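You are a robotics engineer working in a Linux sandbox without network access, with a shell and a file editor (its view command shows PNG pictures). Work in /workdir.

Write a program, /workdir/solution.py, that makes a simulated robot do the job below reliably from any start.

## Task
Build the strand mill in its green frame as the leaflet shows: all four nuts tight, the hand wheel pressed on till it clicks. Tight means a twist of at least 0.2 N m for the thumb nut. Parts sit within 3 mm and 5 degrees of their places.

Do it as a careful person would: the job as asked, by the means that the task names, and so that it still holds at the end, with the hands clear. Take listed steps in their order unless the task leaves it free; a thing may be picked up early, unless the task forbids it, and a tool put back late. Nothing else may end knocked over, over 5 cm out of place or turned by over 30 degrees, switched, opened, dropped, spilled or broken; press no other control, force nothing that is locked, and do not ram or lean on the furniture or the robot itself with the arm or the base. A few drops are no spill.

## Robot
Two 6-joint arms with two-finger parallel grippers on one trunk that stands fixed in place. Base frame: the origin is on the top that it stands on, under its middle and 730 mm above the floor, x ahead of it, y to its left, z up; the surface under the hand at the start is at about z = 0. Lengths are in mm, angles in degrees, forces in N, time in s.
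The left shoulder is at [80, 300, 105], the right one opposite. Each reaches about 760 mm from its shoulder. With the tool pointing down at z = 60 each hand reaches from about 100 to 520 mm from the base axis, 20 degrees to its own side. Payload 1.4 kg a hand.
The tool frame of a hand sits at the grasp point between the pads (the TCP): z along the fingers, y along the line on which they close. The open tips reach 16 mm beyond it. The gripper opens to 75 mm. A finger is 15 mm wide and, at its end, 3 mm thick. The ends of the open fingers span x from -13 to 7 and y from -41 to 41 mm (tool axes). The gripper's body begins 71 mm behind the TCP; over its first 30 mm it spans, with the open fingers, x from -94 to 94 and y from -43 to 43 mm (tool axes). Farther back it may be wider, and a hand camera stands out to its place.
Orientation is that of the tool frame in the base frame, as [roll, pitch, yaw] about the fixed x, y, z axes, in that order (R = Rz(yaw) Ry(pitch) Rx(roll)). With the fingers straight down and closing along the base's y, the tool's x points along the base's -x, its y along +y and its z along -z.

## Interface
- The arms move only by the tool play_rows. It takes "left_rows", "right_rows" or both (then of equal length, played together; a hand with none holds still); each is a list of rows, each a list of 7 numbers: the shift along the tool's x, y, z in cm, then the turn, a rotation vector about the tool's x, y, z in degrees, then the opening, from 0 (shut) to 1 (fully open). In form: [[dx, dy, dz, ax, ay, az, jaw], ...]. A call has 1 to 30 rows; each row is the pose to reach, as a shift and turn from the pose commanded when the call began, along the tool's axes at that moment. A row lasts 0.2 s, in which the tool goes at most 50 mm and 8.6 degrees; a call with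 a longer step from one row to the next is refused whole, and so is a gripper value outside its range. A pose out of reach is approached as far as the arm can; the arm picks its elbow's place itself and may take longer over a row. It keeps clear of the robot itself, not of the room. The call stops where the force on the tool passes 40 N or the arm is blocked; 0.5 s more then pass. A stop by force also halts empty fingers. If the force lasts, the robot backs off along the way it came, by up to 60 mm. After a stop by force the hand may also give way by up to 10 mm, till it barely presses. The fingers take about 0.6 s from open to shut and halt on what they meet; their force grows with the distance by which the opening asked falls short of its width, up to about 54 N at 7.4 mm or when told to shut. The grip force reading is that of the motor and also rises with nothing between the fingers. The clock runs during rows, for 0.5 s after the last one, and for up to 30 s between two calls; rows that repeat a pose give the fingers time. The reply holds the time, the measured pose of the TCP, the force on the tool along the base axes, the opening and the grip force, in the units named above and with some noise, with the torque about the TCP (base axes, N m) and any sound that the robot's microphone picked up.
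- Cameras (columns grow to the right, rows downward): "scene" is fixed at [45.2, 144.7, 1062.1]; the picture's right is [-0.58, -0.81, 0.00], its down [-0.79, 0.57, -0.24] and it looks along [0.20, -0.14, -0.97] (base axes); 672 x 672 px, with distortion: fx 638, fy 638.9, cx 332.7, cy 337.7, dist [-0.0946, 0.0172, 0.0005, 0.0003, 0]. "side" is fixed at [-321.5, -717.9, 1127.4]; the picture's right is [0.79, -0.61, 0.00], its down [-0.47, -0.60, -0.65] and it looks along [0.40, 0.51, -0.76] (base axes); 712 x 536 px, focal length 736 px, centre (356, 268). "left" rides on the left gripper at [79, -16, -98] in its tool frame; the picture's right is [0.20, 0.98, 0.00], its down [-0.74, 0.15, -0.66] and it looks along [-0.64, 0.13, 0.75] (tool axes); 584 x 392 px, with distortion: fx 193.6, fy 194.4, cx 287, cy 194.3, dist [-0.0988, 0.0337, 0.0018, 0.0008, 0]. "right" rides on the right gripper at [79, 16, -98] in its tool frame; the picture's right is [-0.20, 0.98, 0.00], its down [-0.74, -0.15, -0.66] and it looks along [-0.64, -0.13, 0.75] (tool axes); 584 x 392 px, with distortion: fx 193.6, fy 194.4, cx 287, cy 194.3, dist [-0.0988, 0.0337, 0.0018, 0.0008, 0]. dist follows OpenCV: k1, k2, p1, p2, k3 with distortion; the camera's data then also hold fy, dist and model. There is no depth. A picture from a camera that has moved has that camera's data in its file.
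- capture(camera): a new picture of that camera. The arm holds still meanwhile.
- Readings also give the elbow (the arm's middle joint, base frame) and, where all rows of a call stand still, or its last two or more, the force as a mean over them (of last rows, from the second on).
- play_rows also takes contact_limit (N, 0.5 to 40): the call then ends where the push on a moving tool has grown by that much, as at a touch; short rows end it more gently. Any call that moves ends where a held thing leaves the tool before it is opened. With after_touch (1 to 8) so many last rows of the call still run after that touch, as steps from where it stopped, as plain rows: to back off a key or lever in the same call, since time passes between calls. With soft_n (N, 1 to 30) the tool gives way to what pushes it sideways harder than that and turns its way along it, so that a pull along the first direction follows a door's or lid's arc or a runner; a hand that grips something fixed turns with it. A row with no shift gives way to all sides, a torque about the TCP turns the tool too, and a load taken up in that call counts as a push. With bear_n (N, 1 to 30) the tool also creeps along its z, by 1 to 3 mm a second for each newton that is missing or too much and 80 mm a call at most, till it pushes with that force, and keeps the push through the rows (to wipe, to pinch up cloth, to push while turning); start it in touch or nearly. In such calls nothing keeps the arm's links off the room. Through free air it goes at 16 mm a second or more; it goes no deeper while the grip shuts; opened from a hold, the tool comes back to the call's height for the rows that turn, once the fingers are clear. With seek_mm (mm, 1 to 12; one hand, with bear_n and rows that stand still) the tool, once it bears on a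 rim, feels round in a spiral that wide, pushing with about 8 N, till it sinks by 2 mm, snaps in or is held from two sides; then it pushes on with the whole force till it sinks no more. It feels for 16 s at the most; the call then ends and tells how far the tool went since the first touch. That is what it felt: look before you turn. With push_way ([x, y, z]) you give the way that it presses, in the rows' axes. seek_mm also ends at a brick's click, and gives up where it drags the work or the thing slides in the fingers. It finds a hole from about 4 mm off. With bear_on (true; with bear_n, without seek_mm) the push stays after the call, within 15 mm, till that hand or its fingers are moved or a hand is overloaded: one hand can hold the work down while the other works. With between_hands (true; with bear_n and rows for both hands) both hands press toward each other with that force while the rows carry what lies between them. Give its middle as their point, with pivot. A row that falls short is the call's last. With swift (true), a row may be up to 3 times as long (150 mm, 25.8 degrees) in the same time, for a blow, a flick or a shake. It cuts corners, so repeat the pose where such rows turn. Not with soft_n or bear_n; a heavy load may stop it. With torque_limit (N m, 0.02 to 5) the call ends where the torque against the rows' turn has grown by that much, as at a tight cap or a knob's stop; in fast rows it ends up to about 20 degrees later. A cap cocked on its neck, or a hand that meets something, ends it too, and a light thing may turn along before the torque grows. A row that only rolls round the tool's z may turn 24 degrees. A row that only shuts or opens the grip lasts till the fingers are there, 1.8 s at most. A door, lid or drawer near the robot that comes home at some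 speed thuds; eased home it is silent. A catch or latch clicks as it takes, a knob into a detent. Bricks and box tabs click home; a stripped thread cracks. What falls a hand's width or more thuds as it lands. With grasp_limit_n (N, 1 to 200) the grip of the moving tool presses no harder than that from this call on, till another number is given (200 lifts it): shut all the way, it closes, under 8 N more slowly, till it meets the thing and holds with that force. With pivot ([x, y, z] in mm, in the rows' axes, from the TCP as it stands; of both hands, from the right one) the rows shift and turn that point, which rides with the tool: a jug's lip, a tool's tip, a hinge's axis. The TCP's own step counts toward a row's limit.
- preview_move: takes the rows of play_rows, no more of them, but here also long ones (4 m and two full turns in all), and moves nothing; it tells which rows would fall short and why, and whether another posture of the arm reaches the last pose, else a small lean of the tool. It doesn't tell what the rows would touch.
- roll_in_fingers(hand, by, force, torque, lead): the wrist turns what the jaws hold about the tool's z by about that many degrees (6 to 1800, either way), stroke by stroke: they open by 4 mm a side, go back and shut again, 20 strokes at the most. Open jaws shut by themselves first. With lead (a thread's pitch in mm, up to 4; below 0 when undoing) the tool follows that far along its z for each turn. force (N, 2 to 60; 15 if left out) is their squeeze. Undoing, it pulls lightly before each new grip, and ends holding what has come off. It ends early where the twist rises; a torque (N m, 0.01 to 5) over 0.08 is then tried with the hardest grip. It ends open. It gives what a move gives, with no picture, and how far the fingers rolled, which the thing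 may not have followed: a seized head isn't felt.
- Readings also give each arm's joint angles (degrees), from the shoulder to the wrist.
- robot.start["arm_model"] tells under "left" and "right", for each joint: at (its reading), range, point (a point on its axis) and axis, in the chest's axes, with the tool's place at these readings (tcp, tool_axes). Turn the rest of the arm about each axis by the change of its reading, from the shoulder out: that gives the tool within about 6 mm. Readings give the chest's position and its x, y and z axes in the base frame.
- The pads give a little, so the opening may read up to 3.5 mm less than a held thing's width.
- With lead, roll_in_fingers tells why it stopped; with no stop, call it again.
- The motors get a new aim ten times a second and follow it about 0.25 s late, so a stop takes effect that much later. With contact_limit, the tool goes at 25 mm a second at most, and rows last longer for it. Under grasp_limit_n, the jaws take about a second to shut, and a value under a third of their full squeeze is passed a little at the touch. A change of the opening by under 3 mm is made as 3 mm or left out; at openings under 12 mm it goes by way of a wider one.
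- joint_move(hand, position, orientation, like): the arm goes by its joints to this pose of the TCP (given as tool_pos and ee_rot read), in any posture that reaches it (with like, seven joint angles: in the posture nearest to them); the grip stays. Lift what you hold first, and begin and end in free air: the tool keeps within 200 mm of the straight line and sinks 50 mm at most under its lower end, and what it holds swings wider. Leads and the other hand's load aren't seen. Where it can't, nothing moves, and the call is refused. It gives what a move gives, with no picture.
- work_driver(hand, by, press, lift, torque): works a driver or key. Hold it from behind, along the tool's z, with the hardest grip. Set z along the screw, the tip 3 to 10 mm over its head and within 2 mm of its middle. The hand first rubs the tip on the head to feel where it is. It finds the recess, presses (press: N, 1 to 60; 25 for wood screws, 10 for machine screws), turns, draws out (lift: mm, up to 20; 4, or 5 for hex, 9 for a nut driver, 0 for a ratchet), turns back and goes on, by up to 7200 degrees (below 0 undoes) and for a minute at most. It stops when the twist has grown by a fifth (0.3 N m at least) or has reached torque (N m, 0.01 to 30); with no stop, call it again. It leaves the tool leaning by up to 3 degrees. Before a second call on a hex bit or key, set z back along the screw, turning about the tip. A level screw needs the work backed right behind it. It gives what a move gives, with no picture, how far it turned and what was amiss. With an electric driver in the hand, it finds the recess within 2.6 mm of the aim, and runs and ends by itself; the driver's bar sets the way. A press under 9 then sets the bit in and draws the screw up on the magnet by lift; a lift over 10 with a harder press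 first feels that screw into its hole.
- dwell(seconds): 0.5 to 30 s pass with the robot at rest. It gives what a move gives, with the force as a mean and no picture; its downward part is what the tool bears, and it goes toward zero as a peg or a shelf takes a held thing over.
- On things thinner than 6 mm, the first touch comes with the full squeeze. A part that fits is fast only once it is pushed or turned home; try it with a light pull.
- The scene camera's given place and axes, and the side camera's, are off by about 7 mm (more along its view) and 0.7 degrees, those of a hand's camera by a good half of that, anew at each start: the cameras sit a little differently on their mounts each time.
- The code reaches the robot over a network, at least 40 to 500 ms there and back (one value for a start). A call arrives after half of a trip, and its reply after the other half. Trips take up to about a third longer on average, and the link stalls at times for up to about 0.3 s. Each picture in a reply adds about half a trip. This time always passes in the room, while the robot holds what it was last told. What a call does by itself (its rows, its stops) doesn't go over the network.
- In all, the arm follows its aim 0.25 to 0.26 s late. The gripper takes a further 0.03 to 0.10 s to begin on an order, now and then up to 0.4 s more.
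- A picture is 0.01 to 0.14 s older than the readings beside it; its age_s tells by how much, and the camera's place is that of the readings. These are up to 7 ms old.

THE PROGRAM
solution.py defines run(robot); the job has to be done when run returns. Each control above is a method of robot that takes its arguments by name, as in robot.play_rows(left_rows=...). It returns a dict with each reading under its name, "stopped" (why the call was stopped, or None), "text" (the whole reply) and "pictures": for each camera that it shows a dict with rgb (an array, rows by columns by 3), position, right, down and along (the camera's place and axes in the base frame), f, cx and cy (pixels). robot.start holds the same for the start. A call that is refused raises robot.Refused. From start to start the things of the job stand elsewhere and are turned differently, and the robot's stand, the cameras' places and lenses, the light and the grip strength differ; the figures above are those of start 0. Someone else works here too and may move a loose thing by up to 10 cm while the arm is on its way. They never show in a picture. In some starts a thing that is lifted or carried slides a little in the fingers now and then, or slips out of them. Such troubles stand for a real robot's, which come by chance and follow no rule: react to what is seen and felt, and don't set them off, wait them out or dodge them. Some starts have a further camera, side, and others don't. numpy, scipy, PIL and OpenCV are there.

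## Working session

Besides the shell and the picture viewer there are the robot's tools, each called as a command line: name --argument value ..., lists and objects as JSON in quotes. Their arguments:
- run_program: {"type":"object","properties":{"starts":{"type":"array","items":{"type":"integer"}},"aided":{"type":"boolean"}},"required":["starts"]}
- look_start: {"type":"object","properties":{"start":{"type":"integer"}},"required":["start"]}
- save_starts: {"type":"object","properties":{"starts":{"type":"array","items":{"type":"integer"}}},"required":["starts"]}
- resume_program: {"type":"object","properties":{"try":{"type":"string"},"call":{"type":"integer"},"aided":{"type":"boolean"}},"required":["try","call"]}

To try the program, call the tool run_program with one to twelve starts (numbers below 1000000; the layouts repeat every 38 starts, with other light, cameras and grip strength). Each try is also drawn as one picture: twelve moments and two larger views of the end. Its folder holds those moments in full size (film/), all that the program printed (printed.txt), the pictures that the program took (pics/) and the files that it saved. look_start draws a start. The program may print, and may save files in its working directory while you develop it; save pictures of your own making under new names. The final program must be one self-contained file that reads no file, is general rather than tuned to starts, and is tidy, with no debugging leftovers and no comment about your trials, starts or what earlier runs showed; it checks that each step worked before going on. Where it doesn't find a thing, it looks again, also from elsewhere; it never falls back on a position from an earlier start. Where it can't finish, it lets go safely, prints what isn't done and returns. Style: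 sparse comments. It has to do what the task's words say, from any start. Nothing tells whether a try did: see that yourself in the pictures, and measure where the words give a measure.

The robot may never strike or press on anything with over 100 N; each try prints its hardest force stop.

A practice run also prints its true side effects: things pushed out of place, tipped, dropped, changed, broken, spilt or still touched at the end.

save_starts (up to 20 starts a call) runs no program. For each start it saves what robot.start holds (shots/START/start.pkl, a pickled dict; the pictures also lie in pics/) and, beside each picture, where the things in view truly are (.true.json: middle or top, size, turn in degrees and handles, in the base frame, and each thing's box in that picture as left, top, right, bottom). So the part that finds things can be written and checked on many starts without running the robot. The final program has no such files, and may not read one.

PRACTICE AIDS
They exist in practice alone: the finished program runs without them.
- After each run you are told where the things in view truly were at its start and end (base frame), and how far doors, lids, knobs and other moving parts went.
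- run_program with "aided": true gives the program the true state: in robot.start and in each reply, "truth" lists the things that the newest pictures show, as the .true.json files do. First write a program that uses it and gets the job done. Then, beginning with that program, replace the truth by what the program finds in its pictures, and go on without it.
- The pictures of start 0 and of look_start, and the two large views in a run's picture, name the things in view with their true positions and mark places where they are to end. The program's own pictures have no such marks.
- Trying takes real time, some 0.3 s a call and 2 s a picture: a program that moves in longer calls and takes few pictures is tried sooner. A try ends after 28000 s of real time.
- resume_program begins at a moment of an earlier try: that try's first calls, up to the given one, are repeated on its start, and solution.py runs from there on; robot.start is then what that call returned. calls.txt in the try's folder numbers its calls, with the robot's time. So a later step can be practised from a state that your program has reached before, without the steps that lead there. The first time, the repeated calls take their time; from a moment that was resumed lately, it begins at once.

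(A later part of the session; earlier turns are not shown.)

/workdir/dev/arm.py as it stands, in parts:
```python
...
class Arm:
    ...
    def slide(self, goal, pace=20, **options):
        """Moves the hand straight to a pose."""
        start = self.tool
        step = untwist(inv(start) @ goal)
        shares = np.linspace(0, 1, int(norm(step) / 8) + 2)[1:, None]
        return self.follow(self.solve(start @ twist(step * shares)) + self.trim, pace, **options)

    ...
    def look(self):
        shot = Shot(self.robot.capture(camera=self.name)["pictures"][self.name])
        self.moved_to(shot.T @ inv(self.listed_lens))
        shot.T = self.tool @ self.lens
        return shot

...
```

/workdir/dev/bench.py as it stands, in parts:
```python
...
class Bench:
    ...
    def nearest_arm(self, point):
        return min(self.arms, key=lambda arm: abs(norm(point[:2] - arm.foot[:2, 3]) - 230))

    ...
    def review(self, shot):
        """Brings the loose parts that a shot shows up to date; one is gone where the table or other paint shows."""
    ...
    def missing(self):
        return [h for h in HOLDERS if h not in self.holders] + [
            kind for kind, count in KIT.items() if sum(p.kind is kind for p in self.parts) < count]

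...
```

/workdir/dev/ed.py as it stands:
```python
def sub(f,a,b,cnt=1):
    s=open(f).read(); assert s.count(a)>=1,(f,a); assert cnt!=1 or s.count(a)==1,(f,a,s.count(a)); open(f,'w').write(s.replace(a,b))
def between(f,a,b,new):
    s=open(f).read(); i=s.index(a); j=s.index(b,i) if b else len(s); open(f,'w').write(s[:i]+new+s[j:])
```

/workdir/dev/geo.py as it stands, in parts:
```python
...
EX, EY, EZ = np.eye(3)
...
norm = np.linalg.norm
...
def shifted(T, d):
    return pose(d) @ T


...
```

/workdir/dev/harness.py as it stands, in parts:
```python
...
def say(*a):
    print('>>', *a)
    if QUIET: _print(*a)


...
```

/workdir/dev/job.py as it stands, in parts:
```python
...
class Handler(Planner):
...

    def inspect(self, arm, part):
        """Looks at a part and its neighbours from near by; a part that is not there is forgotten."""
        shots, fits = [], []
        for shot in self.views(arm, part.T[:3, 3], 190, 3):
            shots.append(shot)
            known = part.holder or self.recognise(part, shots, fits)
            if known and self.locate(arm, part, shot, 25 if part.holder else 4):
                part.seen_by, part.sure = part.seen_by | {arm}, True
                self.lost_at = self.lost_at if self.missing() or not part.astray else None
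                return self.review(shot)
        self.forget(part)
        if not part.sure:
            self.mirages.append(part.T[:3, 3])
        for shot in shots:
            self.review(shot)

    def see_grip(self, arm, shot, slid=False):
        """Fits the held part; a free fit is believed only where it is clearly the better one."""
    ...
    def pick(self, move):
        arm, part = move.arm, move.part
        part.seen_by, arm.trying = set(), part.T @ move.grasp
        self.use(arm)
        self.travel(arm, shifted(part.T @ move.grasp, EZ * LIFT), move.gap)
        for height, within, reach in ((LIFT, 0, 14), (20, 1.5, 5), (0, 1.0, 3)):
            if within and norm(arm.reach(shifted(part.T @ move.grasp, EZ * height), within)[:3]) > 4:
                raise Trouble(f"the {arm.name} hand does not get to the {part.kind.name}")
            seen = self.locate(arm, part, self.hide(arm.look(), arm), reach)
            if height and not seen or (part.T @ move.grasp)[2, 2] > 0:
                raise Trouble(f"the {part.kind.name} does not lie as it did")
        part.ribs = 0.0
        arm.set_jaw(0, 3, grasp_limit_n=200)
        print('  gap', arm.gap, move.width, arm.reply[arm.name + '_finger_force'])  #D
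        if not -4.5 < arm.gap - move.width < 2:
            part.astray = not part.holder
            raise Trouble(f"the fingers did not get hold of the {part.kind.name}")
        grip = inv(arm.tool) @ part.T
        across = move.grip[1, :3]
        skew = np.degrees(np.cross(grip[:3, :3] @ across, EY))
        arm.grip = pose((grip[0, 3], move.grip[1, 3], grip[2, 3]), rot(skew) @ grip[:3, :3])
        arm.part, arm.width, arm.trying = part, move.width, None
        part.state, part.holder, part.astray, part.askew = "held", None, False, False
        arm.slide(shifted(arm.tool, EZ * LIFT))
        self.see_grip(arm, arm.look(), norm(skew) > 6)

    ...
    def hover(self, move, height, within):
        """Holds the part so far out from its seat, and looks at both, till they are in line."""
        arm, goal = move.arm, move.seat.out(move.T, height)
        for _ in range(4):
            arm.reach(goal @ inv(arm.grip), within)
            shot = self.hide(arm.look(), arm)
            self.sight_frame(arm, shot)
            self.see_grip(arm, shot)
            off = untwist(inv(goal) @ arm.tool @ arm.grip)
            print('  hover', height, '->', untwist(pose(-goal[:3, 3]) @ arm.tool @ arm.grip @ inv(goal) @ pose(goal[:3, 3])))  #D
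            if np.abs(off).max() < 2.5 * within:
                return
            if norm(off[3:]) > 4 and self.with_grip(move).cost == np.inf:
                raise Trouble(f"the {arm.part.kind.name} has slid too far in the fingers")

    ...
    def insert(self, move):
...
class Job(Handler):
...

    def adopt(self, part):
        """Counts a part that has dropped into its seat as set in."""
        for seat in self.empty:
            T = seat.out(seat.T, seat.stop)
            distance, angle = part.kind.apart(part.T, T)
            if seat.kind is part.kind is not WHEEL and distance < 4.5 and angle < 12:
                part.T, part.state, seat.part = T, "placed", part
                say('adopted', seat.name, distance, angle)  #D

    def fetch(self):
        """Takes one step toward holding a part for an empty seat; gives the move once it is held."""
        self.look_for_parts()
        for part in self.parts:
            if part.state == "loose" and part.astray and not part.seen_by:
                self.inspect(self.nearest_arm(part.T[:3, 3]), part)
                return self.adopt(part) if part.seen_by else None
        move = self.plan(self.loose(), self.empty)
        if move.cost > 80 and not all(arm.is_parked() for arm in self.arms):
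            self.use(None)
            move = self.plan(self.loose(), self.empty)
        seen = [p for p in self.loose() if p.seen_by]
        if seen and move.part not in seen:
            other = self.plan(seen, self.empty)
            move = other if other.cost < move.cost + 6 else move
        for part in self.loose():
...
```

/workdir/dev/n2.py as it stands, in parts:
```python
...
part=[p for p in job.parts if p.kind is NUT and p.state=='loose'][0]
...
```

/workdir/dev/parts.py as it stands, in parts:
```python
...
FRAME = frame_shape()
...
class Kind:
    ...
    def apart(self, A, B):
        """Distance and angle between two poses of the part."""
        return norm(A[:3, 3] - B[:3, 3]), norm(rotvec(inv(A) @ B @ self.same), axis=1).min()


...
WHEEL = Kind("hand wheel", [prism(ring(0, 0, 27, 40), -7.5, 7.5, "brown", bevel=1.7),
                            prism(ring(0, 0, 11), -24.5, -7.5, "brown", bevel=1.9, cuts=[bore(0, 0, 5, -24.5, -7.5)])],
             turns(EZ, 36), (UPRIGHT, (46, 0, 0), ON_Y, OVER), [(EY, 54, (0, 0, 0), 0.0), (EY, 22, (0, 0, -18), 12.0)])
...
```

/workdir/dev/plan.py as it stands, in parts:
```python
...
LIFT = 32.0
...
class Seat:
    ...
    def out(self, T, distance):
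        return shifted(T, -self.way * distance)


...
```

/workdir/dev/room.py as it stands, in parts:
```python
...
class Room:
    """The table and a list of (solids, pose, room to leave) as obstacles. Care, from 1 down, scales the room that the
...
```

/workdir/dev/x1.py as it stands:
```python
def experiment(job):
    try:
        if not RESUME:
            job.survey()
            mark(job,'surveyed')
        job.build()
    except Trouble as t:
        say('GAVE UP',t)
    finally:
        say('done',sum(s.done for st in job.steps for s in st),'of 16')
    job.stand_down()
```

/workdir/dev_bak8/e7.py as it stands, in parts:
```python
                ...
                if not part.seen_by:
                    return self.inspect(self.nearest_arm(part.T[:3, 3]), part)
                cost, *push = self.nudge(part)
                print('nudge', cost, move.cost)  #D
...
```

```bash
cd /workdir/dev; cat arm.py; cat parts.py
```

```text
# ---------------------------------------------------------------- one arm

class Trouble(Exception):
    """A step did not go as it should."""


class Barred(Trouble):
    """The robot would not take the arm all the way."""


class Arm:
    """Moves an arm in the mill's axes, and learns from its pictures how the hand differs from its readings."""

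    # Doubt in: the foot, the hand on its flange, what is left over nearby; per joint offset, sag, gain and play.
    DOUBT = np.array([(16, 16, 6, 0.8, 0.8, 1.5), (1.5, 1.5, 1.5, 0.4, 0.4, 0.7), (0.5, 0.5, 0.5, 0.15, 0.15, 0.15),
                      (1, 2, 2, 2, 2, 2), (0, 0.25, 0.3, 0.4, 1.5, 0), (0.2, 1, 0.4, 0.4, 1, 0.2),
                      (0.04, 0.02, 0.02, 0.02, 0.04, 0.02)], float).ravel()
    USUAL = np.array([0, 10, 0, -30, 0, 0.0])

    def __init__(self, robot, name):
        self.robot, self.name, self.side = robot, name, 1 if name == "left" else -1
        x, y, _ = np.add(robot.start["arm_model"][name]["point"][0], robot.start["chest position"])
        self.base = self.origin = flat(x, y)
        self.x, self.P = np.zeros(42), np.diag(self.DOUBT ** 2)
        self.x[[36, 40]] = -0.07
        self.q, self.play, self.trim = None, np.zeros(6), np.zeros(6)
        self.part = self.grip = self.width = self.refuge = self.trying = None
        self.sounds, self.snags = [], []
        self.parked = np.array([62.0 * self.side, -5, -25, -19, 0, 0])
        self.note(robot.start)
        self.aim, self.jaw, self.adrift = self.read, self.gap, False
        shot = Shot(robot.start["pictures"][name])
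        self.lens = self.listed_lens = inv(self.read) @ shot.T
        self.find_fingers(shot)

    def find_fingers(self, shot):
        T, doubt = inv(self.listed_lens), adjoint(self.listed_lens) @ spread(4, 0.4)
        fingers = [s for side in (-1, 1) for s in placed(FINGERS[side][:3], pose(EY * side * self.gap / 2))]
        scene = [(fingers, T), ([box((-94, 4), pm(60), (-101, -60), "finger")], T)]
        fit = Fit(shot, scene, 0, doubt, (16, 10, 6, 4, 3, 2, 2))
        print(self.name, 'fingers %.2f' % fit.score, inv(fit.T)[:3, 3] - self.listed_lens[:3, 3])  #D
        if fit.score > 0.3:
            self.lens = inv(fit.T)

    def note(self, reply):
        self.reply, self.gap = reply, reply[self.name + "_finger_gap"]
        self.force = np.array(reply.get(self.name + "_mean force", reply[self.name + "_ft_force"]), float)
        self.sounds += [reply["heard"]] if reply.get("heard") else []
        self.torque = np.array(reply[self.name + "_wrist_torque"], float)
        turned = Rotation.from_euler("xyz", reply[self.name + "_ee_rot"], degrees=True).as_matrix()
        self.moved_to(pose(reply[self.name + "_tool_pos"], turned))

    def moved_to(self, read):
        q = joints(inv(self.base) @ read)
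        if self.q is not None:
            step = q - self.q
            self.play = np.clip(self.play + np.sign(step) * np.maximum(np.abs(step) - 0.06, 0) / 0.08, -1, 1)
            keep = np.ones(42)
            keep[12:18] = np.exp(-norm(step) / 25)
            self.x *= keep
            self.P = self.P * np.outer(keep, keep) + np.diag((1 - keep ** 2) * self.DOUBT ** 2)
        self.read, self.q = read, q

    def bend(self, q, x):
        """What to add to read joint angles."""
        offset, sag, gain, play = np.moveaxis(x[..., 18:].reshape(*x.shape[:-1], 4, 6), -2, 0)
        torque = gravity(q, self.part.kind.mass if self.part else 0) - (0, 8, 5.5, 0.3, 0, 0)
        return offset + sag * torque + gain * np.radians(q - self.USUAL) + play * self.play

    def tool_for(self, x):
        return self.origin @ twist(x[..., :6]) @ chain(self.q + self.bend(self.q, x))[..., 6, :, :] @ twist(
            x[..., 6:12] + x[..., 12:18])

    @property
    def tool(self):
        return self.tool_for(self.x)

    @property
    def foot(self):
        return self.origin @ twist(self.x[:6])

    @property
    def aimed(self):
        return joints(inv(self.base) @ self.aim)

    def solve(self, tools, rough=False):
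        """The readings at which the hand would truly be in these poses."""
        true = joints(inv(self.foot) @ tools @ inv(twist(self.x[6:12] + self.x[12:18])))
        if rough:
            return true - self.x[18:24] - self.x[30:36] * np.radians(true - self.USUAL)
        return true - self.bend(true - self.bend(true, self.x), self.x)

    def body(self, parked=False):
        links = self.foot @ chain(self.parked if parked else joints(inv(self.foot) @ self.tool))
        return [(LIMBS[k], links[k]) for k in range(5)] + hand_scene(links[6], self.gap) + [(WRIST, links[6])]

    def rows(self, poses, jaws):
        steps = untwist(inv(self.aim) @ poses) * (0.1, 0.1, 0.1, 1, 1, 1)
        return {self.name + "_rows": np.c_[steps, np.clip(np.broadcast_to(jaws, len(steps)) / 75, 0, 1)].tolist()}

    def run(self, qs, jaws=None, **options):
        """Plays one row for each set of joint angles."""
        jaws = np.full(len(qs), self.jaw) if jaws is None else jaws
        poses = self.base @ chain(qs)[:, 6]
        for k in range(0, len(poses), 30):
            moves = np.abs(untwist(inv(self.aim) @ poses[k:k + 30])).max() > 0.05
            try:
                self.note(self.robot.play_rows(**self.rows(poses[k:k + 30], jaws[k:k + 30]), **options))
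            except self.robot.Refused as refusal:
                raise Trouble(f"the {self.name} arm refused a move: {refusal}") from refusal
            self.aim, self.jaw = poses[k:k + 30][-1], jaws[k:k + 30][-1]
            stopped = self.reply["stopped"]
            if stopped:
                self.aim, self.trim, self.adrift = self.read, np.zeros(6), True
                if "torque_limit" in options and "torque" in stopped:
                    return True
                raise Trouble(f"the {self.name} arm {stopped}")
            if any("out of reach" in key for key in self.reply):
                self.adrift = True
                if moves:
                    self.aim_here()
                    raise Barred(f"the {self.name} arm fell short")
            if self.part and self.jaw == 0 and not self.holds():
                raise Trouble(f"the {self.part.kind.name} slipped out")
        return False

    def aim_here(self):
        """Makes the pose where the hand is the commanded one; after a stop that is known only roughly."""
        self.aim, self.trim, self.adrift = self.read, np.zeros(6), True
        turn = Rotation.from_matrix(self.aim[:3, :3]).as_euler("xyz", degrees=True)
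        with contextlib.suppress(self.robot.Refused):
            self.note(self.robot.joint_move(hand=self.name, position=self.aim[:3, 3].tolist(),
                                            orientation=turn.tolist(), like=self.reply[self.name + "_joint angles"]))
            self.adrift = False

    def follow(self, qs, pace=42, **options):
        """Goes along a line of joint angles at so many mm a row, and more gently near its ends."""
        qs = np.vstack([self.aimed, np.clip(qs, LOWEST - (0, 20, 10, 0, 0, 0) + 0.3, HIGHEST - 0.3)])
        qs = np.vstack([qs[0]] + [np.linspace(a, b, int(np.abs(b - a).max()) + 2)[1:] for a, b in zip(qs, qs[1:])])
        tools = chain(qs)[:, 6]
        steps = untwist(inv(tools[:-1]) @ tools[1:])
        length, angle = norm(steps[:, :3], axis=1), norm(steps[:, 3:], axis=1)
        gone = np.cumsum(length + angle)
        speed = np.minimum(pace, 6 + 0.7 * np.minimum(gone, gone[-1] - gone))
        clock = np.r_[0, np.cumsum(np.maximum(length / speed, angle / np.minimum(8, speed / 2)) + 1e-6)]
        ticks = np.linspace(0, clock[-1], int(clock[-1]) + 2)[1:]
        rows = np.column_stack([np.interp(ticks, clock, column) for column in qs.T])
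        return self.run(np.vstack([rows, rows[-1]]), **options)

    def slide(self, goal, pace=20, **options):
        """Moves the hand straight to a pose."""
        start = self.tool
        step = untwist(inv(start) @ goal)
        shares = np.linspace(0, 1, int(norm(step) / 8) + 2)[1:, None]
        return self.follow(self.solve(start @ twist(step * shares)) + self.trim, pace, **options)

    def reach(self, goal, within=1.0, tries=4, pace=20):
        """Slides to a pose and makes up for what the joints lack; gives what is left."""
        for k in range(tries):
            try:
                self.slide(goal, pace)
            except Barred:
                say('barred', self.robot.n, untwist(inv(goal) @ self.tool))  #D
                return untwist(inv(goal) @ self.tool)
            miss = untwist(inv(goal) @ self.tool)
            if max(norm(miss[:3]), norm(miss[3:]) * 0.7) < within or k == tries - 1:
                return miss
            self.trim = np.clip(self.trim + 0.7 / (1 + k / 2) * (self.solve(goal) - self.q), -3, 3)

    def set_jaw(self, gap, rows=2, **options):
        return self.run(np.tile(self.aimed, (rows, 1)), np.full(rows, float(gap)), **options)

    def own_room(self, q, gap):
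        """How far the hand stays from where the robot may bar it, and from where it is sure to: round each foot and
        round its own upper arm."""
        links, span = chain(q), 2 * abs(self.base[1, 3])
        points = np.array([(0, 1, 7), (0, -1, 7), (78, -20 * self.side, -136), (-29, 0, -67)])
        points = carry(links[..., 6, :, :], points + np.multiply.outer(gap, np.outer((0.5, -0.5, 0, 0), EY)))
        upper = carry(inv(links[..., 1, :, :]), points)
        points[..., 1] = (points[..., 1] + span / 2) % span - span / 2
        rods = ((upper, EZ * 9, EZ * 264, 11), (points, EZ * 0, EZ * 116, 0), (points, (0, -85, 23), (0, 85, 23), 18))
        radii = np.array([71, 71, 82, 129])
        arm, *feet = [(norm(p - np.clip(p, lo, hi), axis=-1) + thin - radii).min(-1) for p, lo, hi, thin in rods]
        return [np.minimum(arm, np.minimum(*feet) + doubt) for doubt in (0, 22)]

    def allows(self, tools, gap, spare=0):
        """Whether the robot would take the hand through these poses, with so many mm to spare on all sides."""
        if self.own_room(self.solve(tools, rough=True), gap)[0].min() > 25:
            return True
        ways = (EX, EY, -EX, -EY) if spare else (EX,)
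        tools = np.array([shifted(T, spare * way) for T in tools for way in ways])
        qs = self.solve(tools[::-1 - len(tools) // 22][::-1])
        arch = np.outer(np.sin(np.arange(1, 9) / 2.9), (0, -25, 0, 0, 0, 0))
        lead = np.linspace(self.aimed, qs[0], 9)[1:] + arch
        try:
            text = self.robot.preview_move(**self.rows(self.base @ chain(np.vstack([lead, qs]))[:, 6], gap))["text"]
        except self.robot.Refused:
            say('preview refused', traceback.format_exc()[-150:])  #D
            return True
        short = re.search(r"fall short: row ([\d, ]+)", text)
        return not short or int(short[1].split(",")[-1]) <= len(lead)

    def qualms(self, tools):
        """A cost for poses near those that have given trouble."""
        return sum(12 * (norm(tools[..., :3, 3] - snag[:3, 3], axis=-1) < 25)
                   * ramp((tools[..., :3, :3] * snag[:3, :3]).sum((-1, -2)), 2.7, 3) for snag in self.snags)

    def bearing(self, point):
        x, y, _ = point - self.foot[:3, 3]
        return np.degrees(np.arctan2(y, x))

    def is_parked(self):
        return np.abs(self.q - self.parked).max() < 10

    def holds(self):
        return self.gap > min(self.width - 4.5, self.width / 2)

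    def back_out(self):
        """Draws the hand back, the way it went in, to where it last was free."""
        if self.refuge:
            point, way = self.refuge
            depth = (self.tool[:3, 3] - point) @ way
            if depth > 2:
                self.slide(shifted(self.tool, -way * depth), 10)

    def look(self):
        shot = Shot(self.robot.capture(camera=self.name)["pictures"][self.name])
        self.moved_to(shot.T @ inv(self.listed_lens))
        shot.T = self.tool @ self.lens
        return shot

    def in_view(self, held=True):
        """What of the hand, and in it, the camera sees."""
        T = inv(self.lens)
        return hand_scene(T, self.gap) + ([(self.part.kind.solids, T @ self.grip)] if self.part and held else [])

    def sight(self, shot, solids, T, others, searches, free=np.zeros((6, 1)), least=0.3):
        """Fits a thing, free to have the given twists, and learns from it; the fit gets the thing's pose.
        The searches, each a first guess and its reaches, are tried till one is convincing."""
        def seen(x, at):
            return inv(self.tool_for(x) @ self.lens) @ at

        expected = seen(self.x, T)
        H = untwist(inv(expected) @ seen(self.x + 0.01 * np.eye(42), T)).T / 0.01
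        noise = spread(0.25, 0.08) ** 2
        S = H @ self.P @ H.T + free @ free.T + noise
        fit = None
        for start, reaches in searches:
            new = Fit(shot, [(solids, expected if start is None else start)] + list(others), 0,
                      np.linalg.cholesky(S), reaches, expected)
            if fit is not None: print('   rival %.2f n%.0f s%.1f / %.2f n%.0f s%.1f' % (fit.score, fit.count, fit.surprise, new.score, new.count, new.surprise), untwist(inv(fit.T) @ new.T))  #D
            if fit is None or new.surprise < 9 and (new.count > 1.15 * fit.count or fit.surprise >= 9):
                fit = new
            if fit.score > 0.55 and fit.surprise < 9:
                break
        fit.place = shot.T @ fit.T
        fit.good = fit.score > (least / 2.5 if fit.agree > 0.6 else least) and fit.count > 12 and fit.surprise < 9
        if fit.good:
            pull, x = np.zeros(6), self.x
            for _ in range(3):
                fit.place = T @ twist(free @ free.T @ pull)
                pull += np.linalg.solve(S, untwist(inv(seen(x, fit.place)) @ fit.T) - noise @ pull)
                x = self.x + self.P @ H.T @ pull
            info = fit.info * min(1, 80 / fit.count)
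            gain = self.P @ H.T
            self.x, self.P = x, self.P - gain @ info @ inv(np.eye(6) + S @ info) @ gain.T
            self.P = (self.P + self.P.T) / 2
            shot.T = self.tool @ self.lens
        return fit

# ---------------------------------------------------------------- the kit, in the mill's axes:
# x from the guide's pocket toward the towers, y along the rollers (the wheel is at -y), z up

TOWER_Y, STUD_X, SLOT_Z, POST_Z, STUD_Z, POCKET_X = 45.0, 26.0, 45.3, 128.3, 147.2, -58.0
SHAFT_END = -78.5
TIP, PAD = 16.0, 6.0


def frame_shape():
    solids = [box((-74.8, 49.8), pm(79.8), (0.6, 11.2), "green", bevel=1.5),
              box((-68, -48), pm(27), (11.2, 31.9), "green", bevel=1.5,
                  cuts=[box((-61.6, -54.4), pm(20.6), (16, 31.9))])]
    for s in (-1, 1):
        ys = s * 39, s * 51
        solids.append(box(pm(37), ys, (11.2, SLOT_Z), "green", bevel=1.5))
        for t in (-1, 1):
            solids += [box((t * 10.3, t * 37), ys, (SLOT_Z, POST_Z), "green", bevel=1.5),
                       prism(ring(t * STUD_X, s * TOWER_Y, 2.9, 16), POST_Z, STUD_Z, "steel"),
                       prism(ring(t * 50.5 - 12.5, s * 68, 6.7, 6), 11.2, 15.9, "steel")]
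    return solids


def block_shape(height, paint, grooves):
    cuts = [box((s * 9.9, s * 14.4), pm(6.42), pm(height / 2)) for s in (-1, 1)]
    cuts += [prism([(x, s * (height / 2 + z)) for x, z in ring(0, 0, 5.5, 20) if z < 1e-6], *pm(9.35), axis=1)
             for s in grooves]
    return [box(pm(14.4), pm(9.35), pm(height / 2), paint, bevel=0.4, cuts=cuts)]


def roller_shape(paint, end):
    return [prism(ring(0, 0, 15, 32), -34, 34, paint, axis=1, bevel=0.5),
            prism(ring(0, 0, 5), end, 56.5, "steel", axis=1, bevel=0.8)]


def bore(x, y, r, lo, hi, axis=2):
    return prism(ring(x, y, r, 16), lo, hi, axis=axis)


FRAME = frame_shape()
CRADLE = [box(pm(55), pm(60), (0, 6), "wood")] + [
    box(pm(52), (s * 42, s * 50), (6, 26), "wood",
        cuts=[box((x - 6, x + 6), (s * 42, s * 50), (20, 26)) for x in pm(32)])
    for s in (-1, 1)]
RACK = [box(pm(29), pm(52), (0, 4.6), "wood")] + [box((s * 12, s * 18), pm(50), (4.6, 14), "wood") for s in (-1, 1)]
STAND = [box(pm(16), pm(36), (0, 19.8), "wood", bevel=1)]


def turns(axis, count):
    return np.array([pose(R=rot(axis * 360 * k / count)) for k in range(count)])


def product(a, b):
    return (a[:, None] @ b).reshape(-1, 4, 4)


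class Kind:
    """A sort of part: its shape, the turns that leave it the same, how it can lie and how it can be pinched."""

    def __init__(self, name, solids, same, rests, pinches, mass=0.0):
        self.name, self.solids, self.same, self.mass = name, solids, same, mass
        self.paint = solids[0].paint
        self.corners = np.vstack([s.points for s in solids])
        self.size = norm(self.corners, axis=1).max()
        self.rests = [pose(EZ * -(self.corners @ rot(v).T)[:, 2].min(), rot(v)) for v in rests]
        grasps, widths, costs = [], [], []
        for axis, width, spot, cost in pinches:
            along = EY if axis[2] else EZ
            start = np.column_stack([np.cross(axis, along), axis, along])
            for angle in np.arange(0, 360, 7.5):
                R = rot(axis * angle) @ start
                grasps.append(pose(np.array(spot) - (TIP - PAD) * R[:, 2], R))
                widths.append(width)
                costs.append(cost)
        self.grasps, self.widths, self.costs = np.array(grasps), np.array(widths), np.array(costs)

    def yaws(self, rest, step):
        """The headings that make a difference to a part that lies so."""
        up = rest[2, :3]
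        return range(0, 360 // (self.same[:, :3, :3] @ up @ up > 0.999).sum(), step)

    def turnover(self, A, B):
        """The angle between the ways up of two poses of the part."""
        return np.degrees(np.arccos(np.clip(((A @ self.same)[:, 2, :3] @ B[2, :3]).max(), -1, 1)))

    def apart(self, A, B):
        """Distance and angle between two poses of the part."""
        return norm(A[:3, 3] - B[:3, 3]), norm(rotvec(inv(A) @ B @ self.same), axis=1).min()


def block_pinches(height, ends):
    return [(EY, 18.8, (0, 0, s * (height / 2 - depth)), 0.0) for s in ends for depth in (4, 7)] + [
        (EY, 18.8, (0, 0, 0), 0.5), (EX, 29, (0, 0, 0), 6.0)] + [(s * EZ, height, (0, 0, 0), 6.0) for s in ends]


HALF_Y, HALF_Z = turns(EY, 2), turns(EZ, 2)
UPRIGHT, OVER, ON_X, ON_Y = (0, 0, 0), (0, 180, 0), (0, 90, 0), (90, 0, 0)
BRASS = Kind("brass block", block_shape(26, "brass", (1,)), HALF_Z, (UPRIGHT, OVER, ON_X, ON_Y),
             block_pinches(26, (1, -1)), 0.09)
SPACER = Kind("spacer block", block_shape(31, "black", (1, -1)), product(HALF_Z, HALF_Y), (UPRIGHT, ON_X, ON_Y),
              block_pinches(31, (1,)))
STEEL = Kind("steel roller", roller_shape("steel", SHAFT_END), turns(EY, 36), (UPRIGHT,),
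             [(s * EX, 30, (0, y, 0), abs(y) / 10) for s in (1, -1) for y in (0, -10, 10)], 0.4)
RED = Kind("red roller", roller_shape("red", -56.5), product(turns(EY, 36), HALF_Z), (UPRIGHT,),
           [(EX, 30, (0, y, 0), abs(y) / 10) for y in (0, -10, 10)], 0.12)
BAR = Kind("clamp bar", [box(pm(38), pm(9), pm(4), "steel", bevel=0.5,
                             cuts=[bore(x, 0, 3.9, -4, 4) for x in pm(STUD_X)])],
           product(HALF_Z, HALF_Y), (UPRIGHT, ON_Y),
           [(EY, 18, (0, 0, 3), 0.0), (EY, 18, (7, 0, 3), 4.0), (EY, 18, (0, 0, 5.5), 4.0), (EZ, 8, (0, 4, 0), 6.0)],
           0.08)
NUT = Kind("thumb nut", [prism(ring(0, 0, 13, 12, 15), -3, 8, "black", cuts=[bore(0, 0, 3.3, -3, 8)]),
                         prism(ring(0, 0, 7, 16), -8, -3, "black", cuts=[bore(0, 0, 3.3, -8, -3)])],
           turns(EZ, 24), (UPRIGHT, (42, 0, 0), ON_Y, OVER),
           [(EY, 25.1, (0, 0, 2), 0.0), (EY, 25.1, (0, 0, -1.5), 5.0)])
WHEEL = Kind("hand wheel", [prism(ring(0, 0, 27, 40), -7.5, 7.5, "brown", bevel=1.7),
                            prism(ring(0, 0, 11), -24.5, -7.5, "brown", bevel=1.9, cuts=[bore(0, 0, 5, -24.5, -7.5)])],
             turns(EZ, 36), (UPRIGHT, (46, 0, 0), ON_Y, OVER), [(EY, 54, (0, 0, 0), 0.0), (EY, 22, (0, 0, -18), 12.0)])
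GUIDE = Kind("strand guide", [box(pm(3), pm(20), pm(41), "blue", bevel=0.5,
                                  cuts=[bore(y, 30, 2.25, -3, 3, axis=0) for y in (-12, 0, 12)])],
             HALF_Z, (ON_X, ON_Y), [(EY, 40, (x, 0, z), abs(x)) for x in (0, *pm(4.5), *pm(6.5)) for z in (32, 20)]
             + [(EX, 6, (0, 0, 30), 1.0)] + [(EX, 6, (0, y, 20), 6.0) for y in pm(10)])
```

```bash
cd /workdir/dev; cat > /tmp/e1.py <<'EOF'
import sys; sys.path.insert(0,'/workdir/dev')
from ed import *
sub('job.py', '''    def adopt(self, part):
        """Counts a part that has dropped into its seat as set in."""
        for seat in self.empty:
            T = seat.out(seat.T, seat.stop)
            distance, angle = part.kind.apart(part.T, T)
            if seat.kind is part.kind is not WHEEL and distance < 4.5 and angle < 12:
                part.T, part.state, seat.part = T, "placed", part
                say('adopted', seat.name, distance, angle)  #D

''', '')
sub('job.py', '''    def inspect(self, arm, part):''', '''    def adopt(self, part):
        """Counts a part that has dropped into its seat as set in."""
        for seat in self.empty:
            T = seat.out(seat.T, seat.stop)
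            distance, angle = part.kind.apart(part.T, T)
            if seat.kind is part.kind is not WHEEL and distance < 4.5 and angle < 12:
                part.T, part.state, seat.part = T, "placed", part
                say('adopted', seat.name, distance, angle)  #D

    def inspect(self, arm, part):''')
sub('job.py', '''                self.lost_at = self.lost_at if self.missing() or not part.astray else None
                return self.review(shot)''', '''                self.lost_at = self.lost_at if self.missing() or not part.astray else None
                self.adopt(part)
                return self.review(shot)''')
sub('job.py', '''                self.inspect(self.nearest_arm(part.T[:3, 3]), part)
                return self.adopt(part) if part.seen_by else None
''', '''                return self.inspect(self.nearest_arm(part.T[:3, 3]), part)
''')
sub('job.py', '''        arm.slide(shifted(arm.tool, EZ * LIFT))
        self.see_grip(arm, arm.look(), norm(skew) > 6)''', '''        for _ in range(4):
            arm.slide(shifted(arm.tool, EZ * LIFT))
            if Room([(FRAME, np.eye(4), 0)]).distance(part.kind.solids, (arm.tool @ arm.grip)[None])[0] > 8:
                break
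        self.see_grip(arm, arm.look(), norm(skew) > 6)''')
EOF
python3 /tmp/e1.py; python3 build.py x1.py 55 416 141; cat build.py; grep -n "^# " /workdir/runs/055_start416/out.txt | tail -12
```

```text
resume at done
2614 lines
"""build.py [final] [exp.py] [run start call]"""
import sys,re,pickle,glob,base64,zlib
MODS=['geo','see','parts','chain','room','find','arm','bench','plan','job']
a=sys.argv[1:]
src=''.join(open(f'/workdir/dev/{m}.py').read() for m in MODS)
if a[:1]==['final']:
    src='\n'.join(l for l in src.split('\n') if not l.rstrip().endswith('#D'))
else:
    src+=open('/workdir/dev/harness.py').read()
    if a and a[0].endswith('.py'): src+='\n'+open(a.pop(0)).read()
    res=None
    if a:
        run,st,call=a
        ck=pickle.load(open(glob.glob(f'/workdir/runs/{int(run):03d}_start{st}*/log.pkl')[0],'rb'))[2][int(call)]
        print('resume at',ck[0]);res=(int(call),base64.b64encode(zlib.compress(ck[1])).decode())
    src+=f'\nRESUME = {res!r}\n'
compile(src,'s','exec');open('/workdir/solution.py','w').write(src);print(src.count('\n'),'lines')
40:# 24 surveyed t=62
51:# 28 done t=69
88:# 48 done t=103
118:# 79 done t=140
127:# 84 done t=153
161:# 121 done t=196
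167:# 123 done t=200
206:# 141 done t=239
212:# 148 done t=266
```

resume_program --try "runs/055_start416" --call 141 --aided true

```text
start 416: the program ran to its end; ended at 1786 s after 807 calls; force stops 0; side effects: none; picture: runs/056_start416/film.png
truly, at the start (base frame, mm): brass bearing block middle [434.0, 199.0, 13.0], turned -113.0 degrees; black spacer block middle [108.0, -58.0, 16.0], turned 174.0 degrees; brass bearing block middle [314.0, 135.0, 13.0], turned -57.0 degrees; brass bearing block middle [181.0, 45.0, 13.0], turned -45.0 degrees; black spacer block middle [184.0, 201.0, 16.0], turned -37.0 degrees; brass bearing block middle [425.0, 102.0, 13.0], turned -68.0 degrees; steel roller middle [253.0, 334.0, 25.0], turned 0.0 degrees; red rubber roller middle [317.0, 345.0, 25.0], turned 0.0 degrees; clamp bar middle [365.0, -146.0, 18.0], turned -90.0 degrees; clamp bar middle [365.0, -204.0, 18.0], turned -90.0 degrees; blue strand guide middle [335.0, -310.0, 46.0], turned -90.0 degrees; thumb nut middle [198.0, -65.0, 8.0], turned -39.0 degrees; thumb nut middle [73.0, 66.0, 8.0], turned -141.0 degrees; thumb nut middle [205.0, 150.0, 8.0], turned -87.0 degrees; thumb nut middle [466.0, -220.0, 8.0], turned 12.0 degrees; wooden hand wheel middle [68.0, -138.0, 16.0], turned 54.0 degrees
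truly, at the end (base frame, mm): brass bearing block middle [335.0, 55.0, 58.0], turned -90.0 degrees; black spacer block middle [335.0, -35.0, 87.0], turned 90.0 degrees; brass bearing block middle [335.0, -35.0, 115.0], turned -89.0 degrees; brass bearing block middle [335.0, -35.0, 58.0], turned -90.0 degrees; black spacer block middle [335.0, 55.0, 87.0], turned -90.0 degrees; brass bearing block middle [335.0, 55.0, 115.0], turned -90.0 degrees; steel roller middle [335.0, 1.0, 71.0], turned 0.0 degrees; red rubber roller middle [335.0, 11.0, 102.0], turned -180.0 degrees; clamp bar middle [335.0, 54.0, 132.0], turned -90.0 degrees; clamp bar middle [334.0, -35.0, 132.0], turned -91.0 degrees; blue strand guide middle [277.0, 10.0, 57.0], turned 90.0 degrees; thumb nut middle [309.0, 55.0, 144.0], turned 38.0 degrees; thumb nut middle [361.0, -35.0, 144.0], turned 13.0 degrees; thumb nut middle [309.0, -35.0, 144.0], turned -126.0 degrees; thumb nut middle [361.0, 55.0, 144.0], turned -26.0 degrees; wooden hand wheel middle [335.0, -69.0, 71.0], turned -179.0 degrees
TROUBLE 156 the right hand does not get to the steel roller
adopted steel roller 3.5245136651196205 2.5001210695804486
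set down brass block [ -2.18 196.95] -3 326
!sound 917 snap
done 16 of 16
calls 948 cpu 73
```

```bash
cd /workdir/dev; rm -rf /workdir/dev_bak12; cp -r /workdir/dev /workdir/dev_bak12; python3 build.py final; python3 unused.py; awk 'length>120' /workdir/solution.py | wc -l; grep -n "print(\|say(\|NOTE\|open(\|truth\|traceback\|pickle" /workdir/solution.py; head -30 /workdir/solution.py
```

```text
2397 lines
unused attrs set()
undefined set()
0
2394:        print("Gave up:", trouble)
2397:    print("Not done: " + ", ".join(undone) if undone else "The strand mill is built.")
import contextlib
import itertools
import re
from functools import cached_property

import cv2
import numpy as np
from scipy.sparse.csgraph import dijkstra
from scipy.spatial import ConvexHull
from scipy.spatial.transform import Rotation

# ---------------------------------------------------------------- poses (mm, degrees)

EX, EY, EZ = np.eye(3)
DOWN = np.diag([-1.0, 1.0, -1.0])
inv = np.linalg.inv
norm = np.linalg.norm


def rot(v):
    return Rotation.from_rotvec(v, degrees=True).as_matrix()


def rotvec(R):
    return Rotation.from_matrix(R[..., :3, :3]).as_rotvec(degrees=True)


def pose(p=(0, 0, 0), R=None):
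    T = np.eye(4)
    T[:3, 3] = p
```

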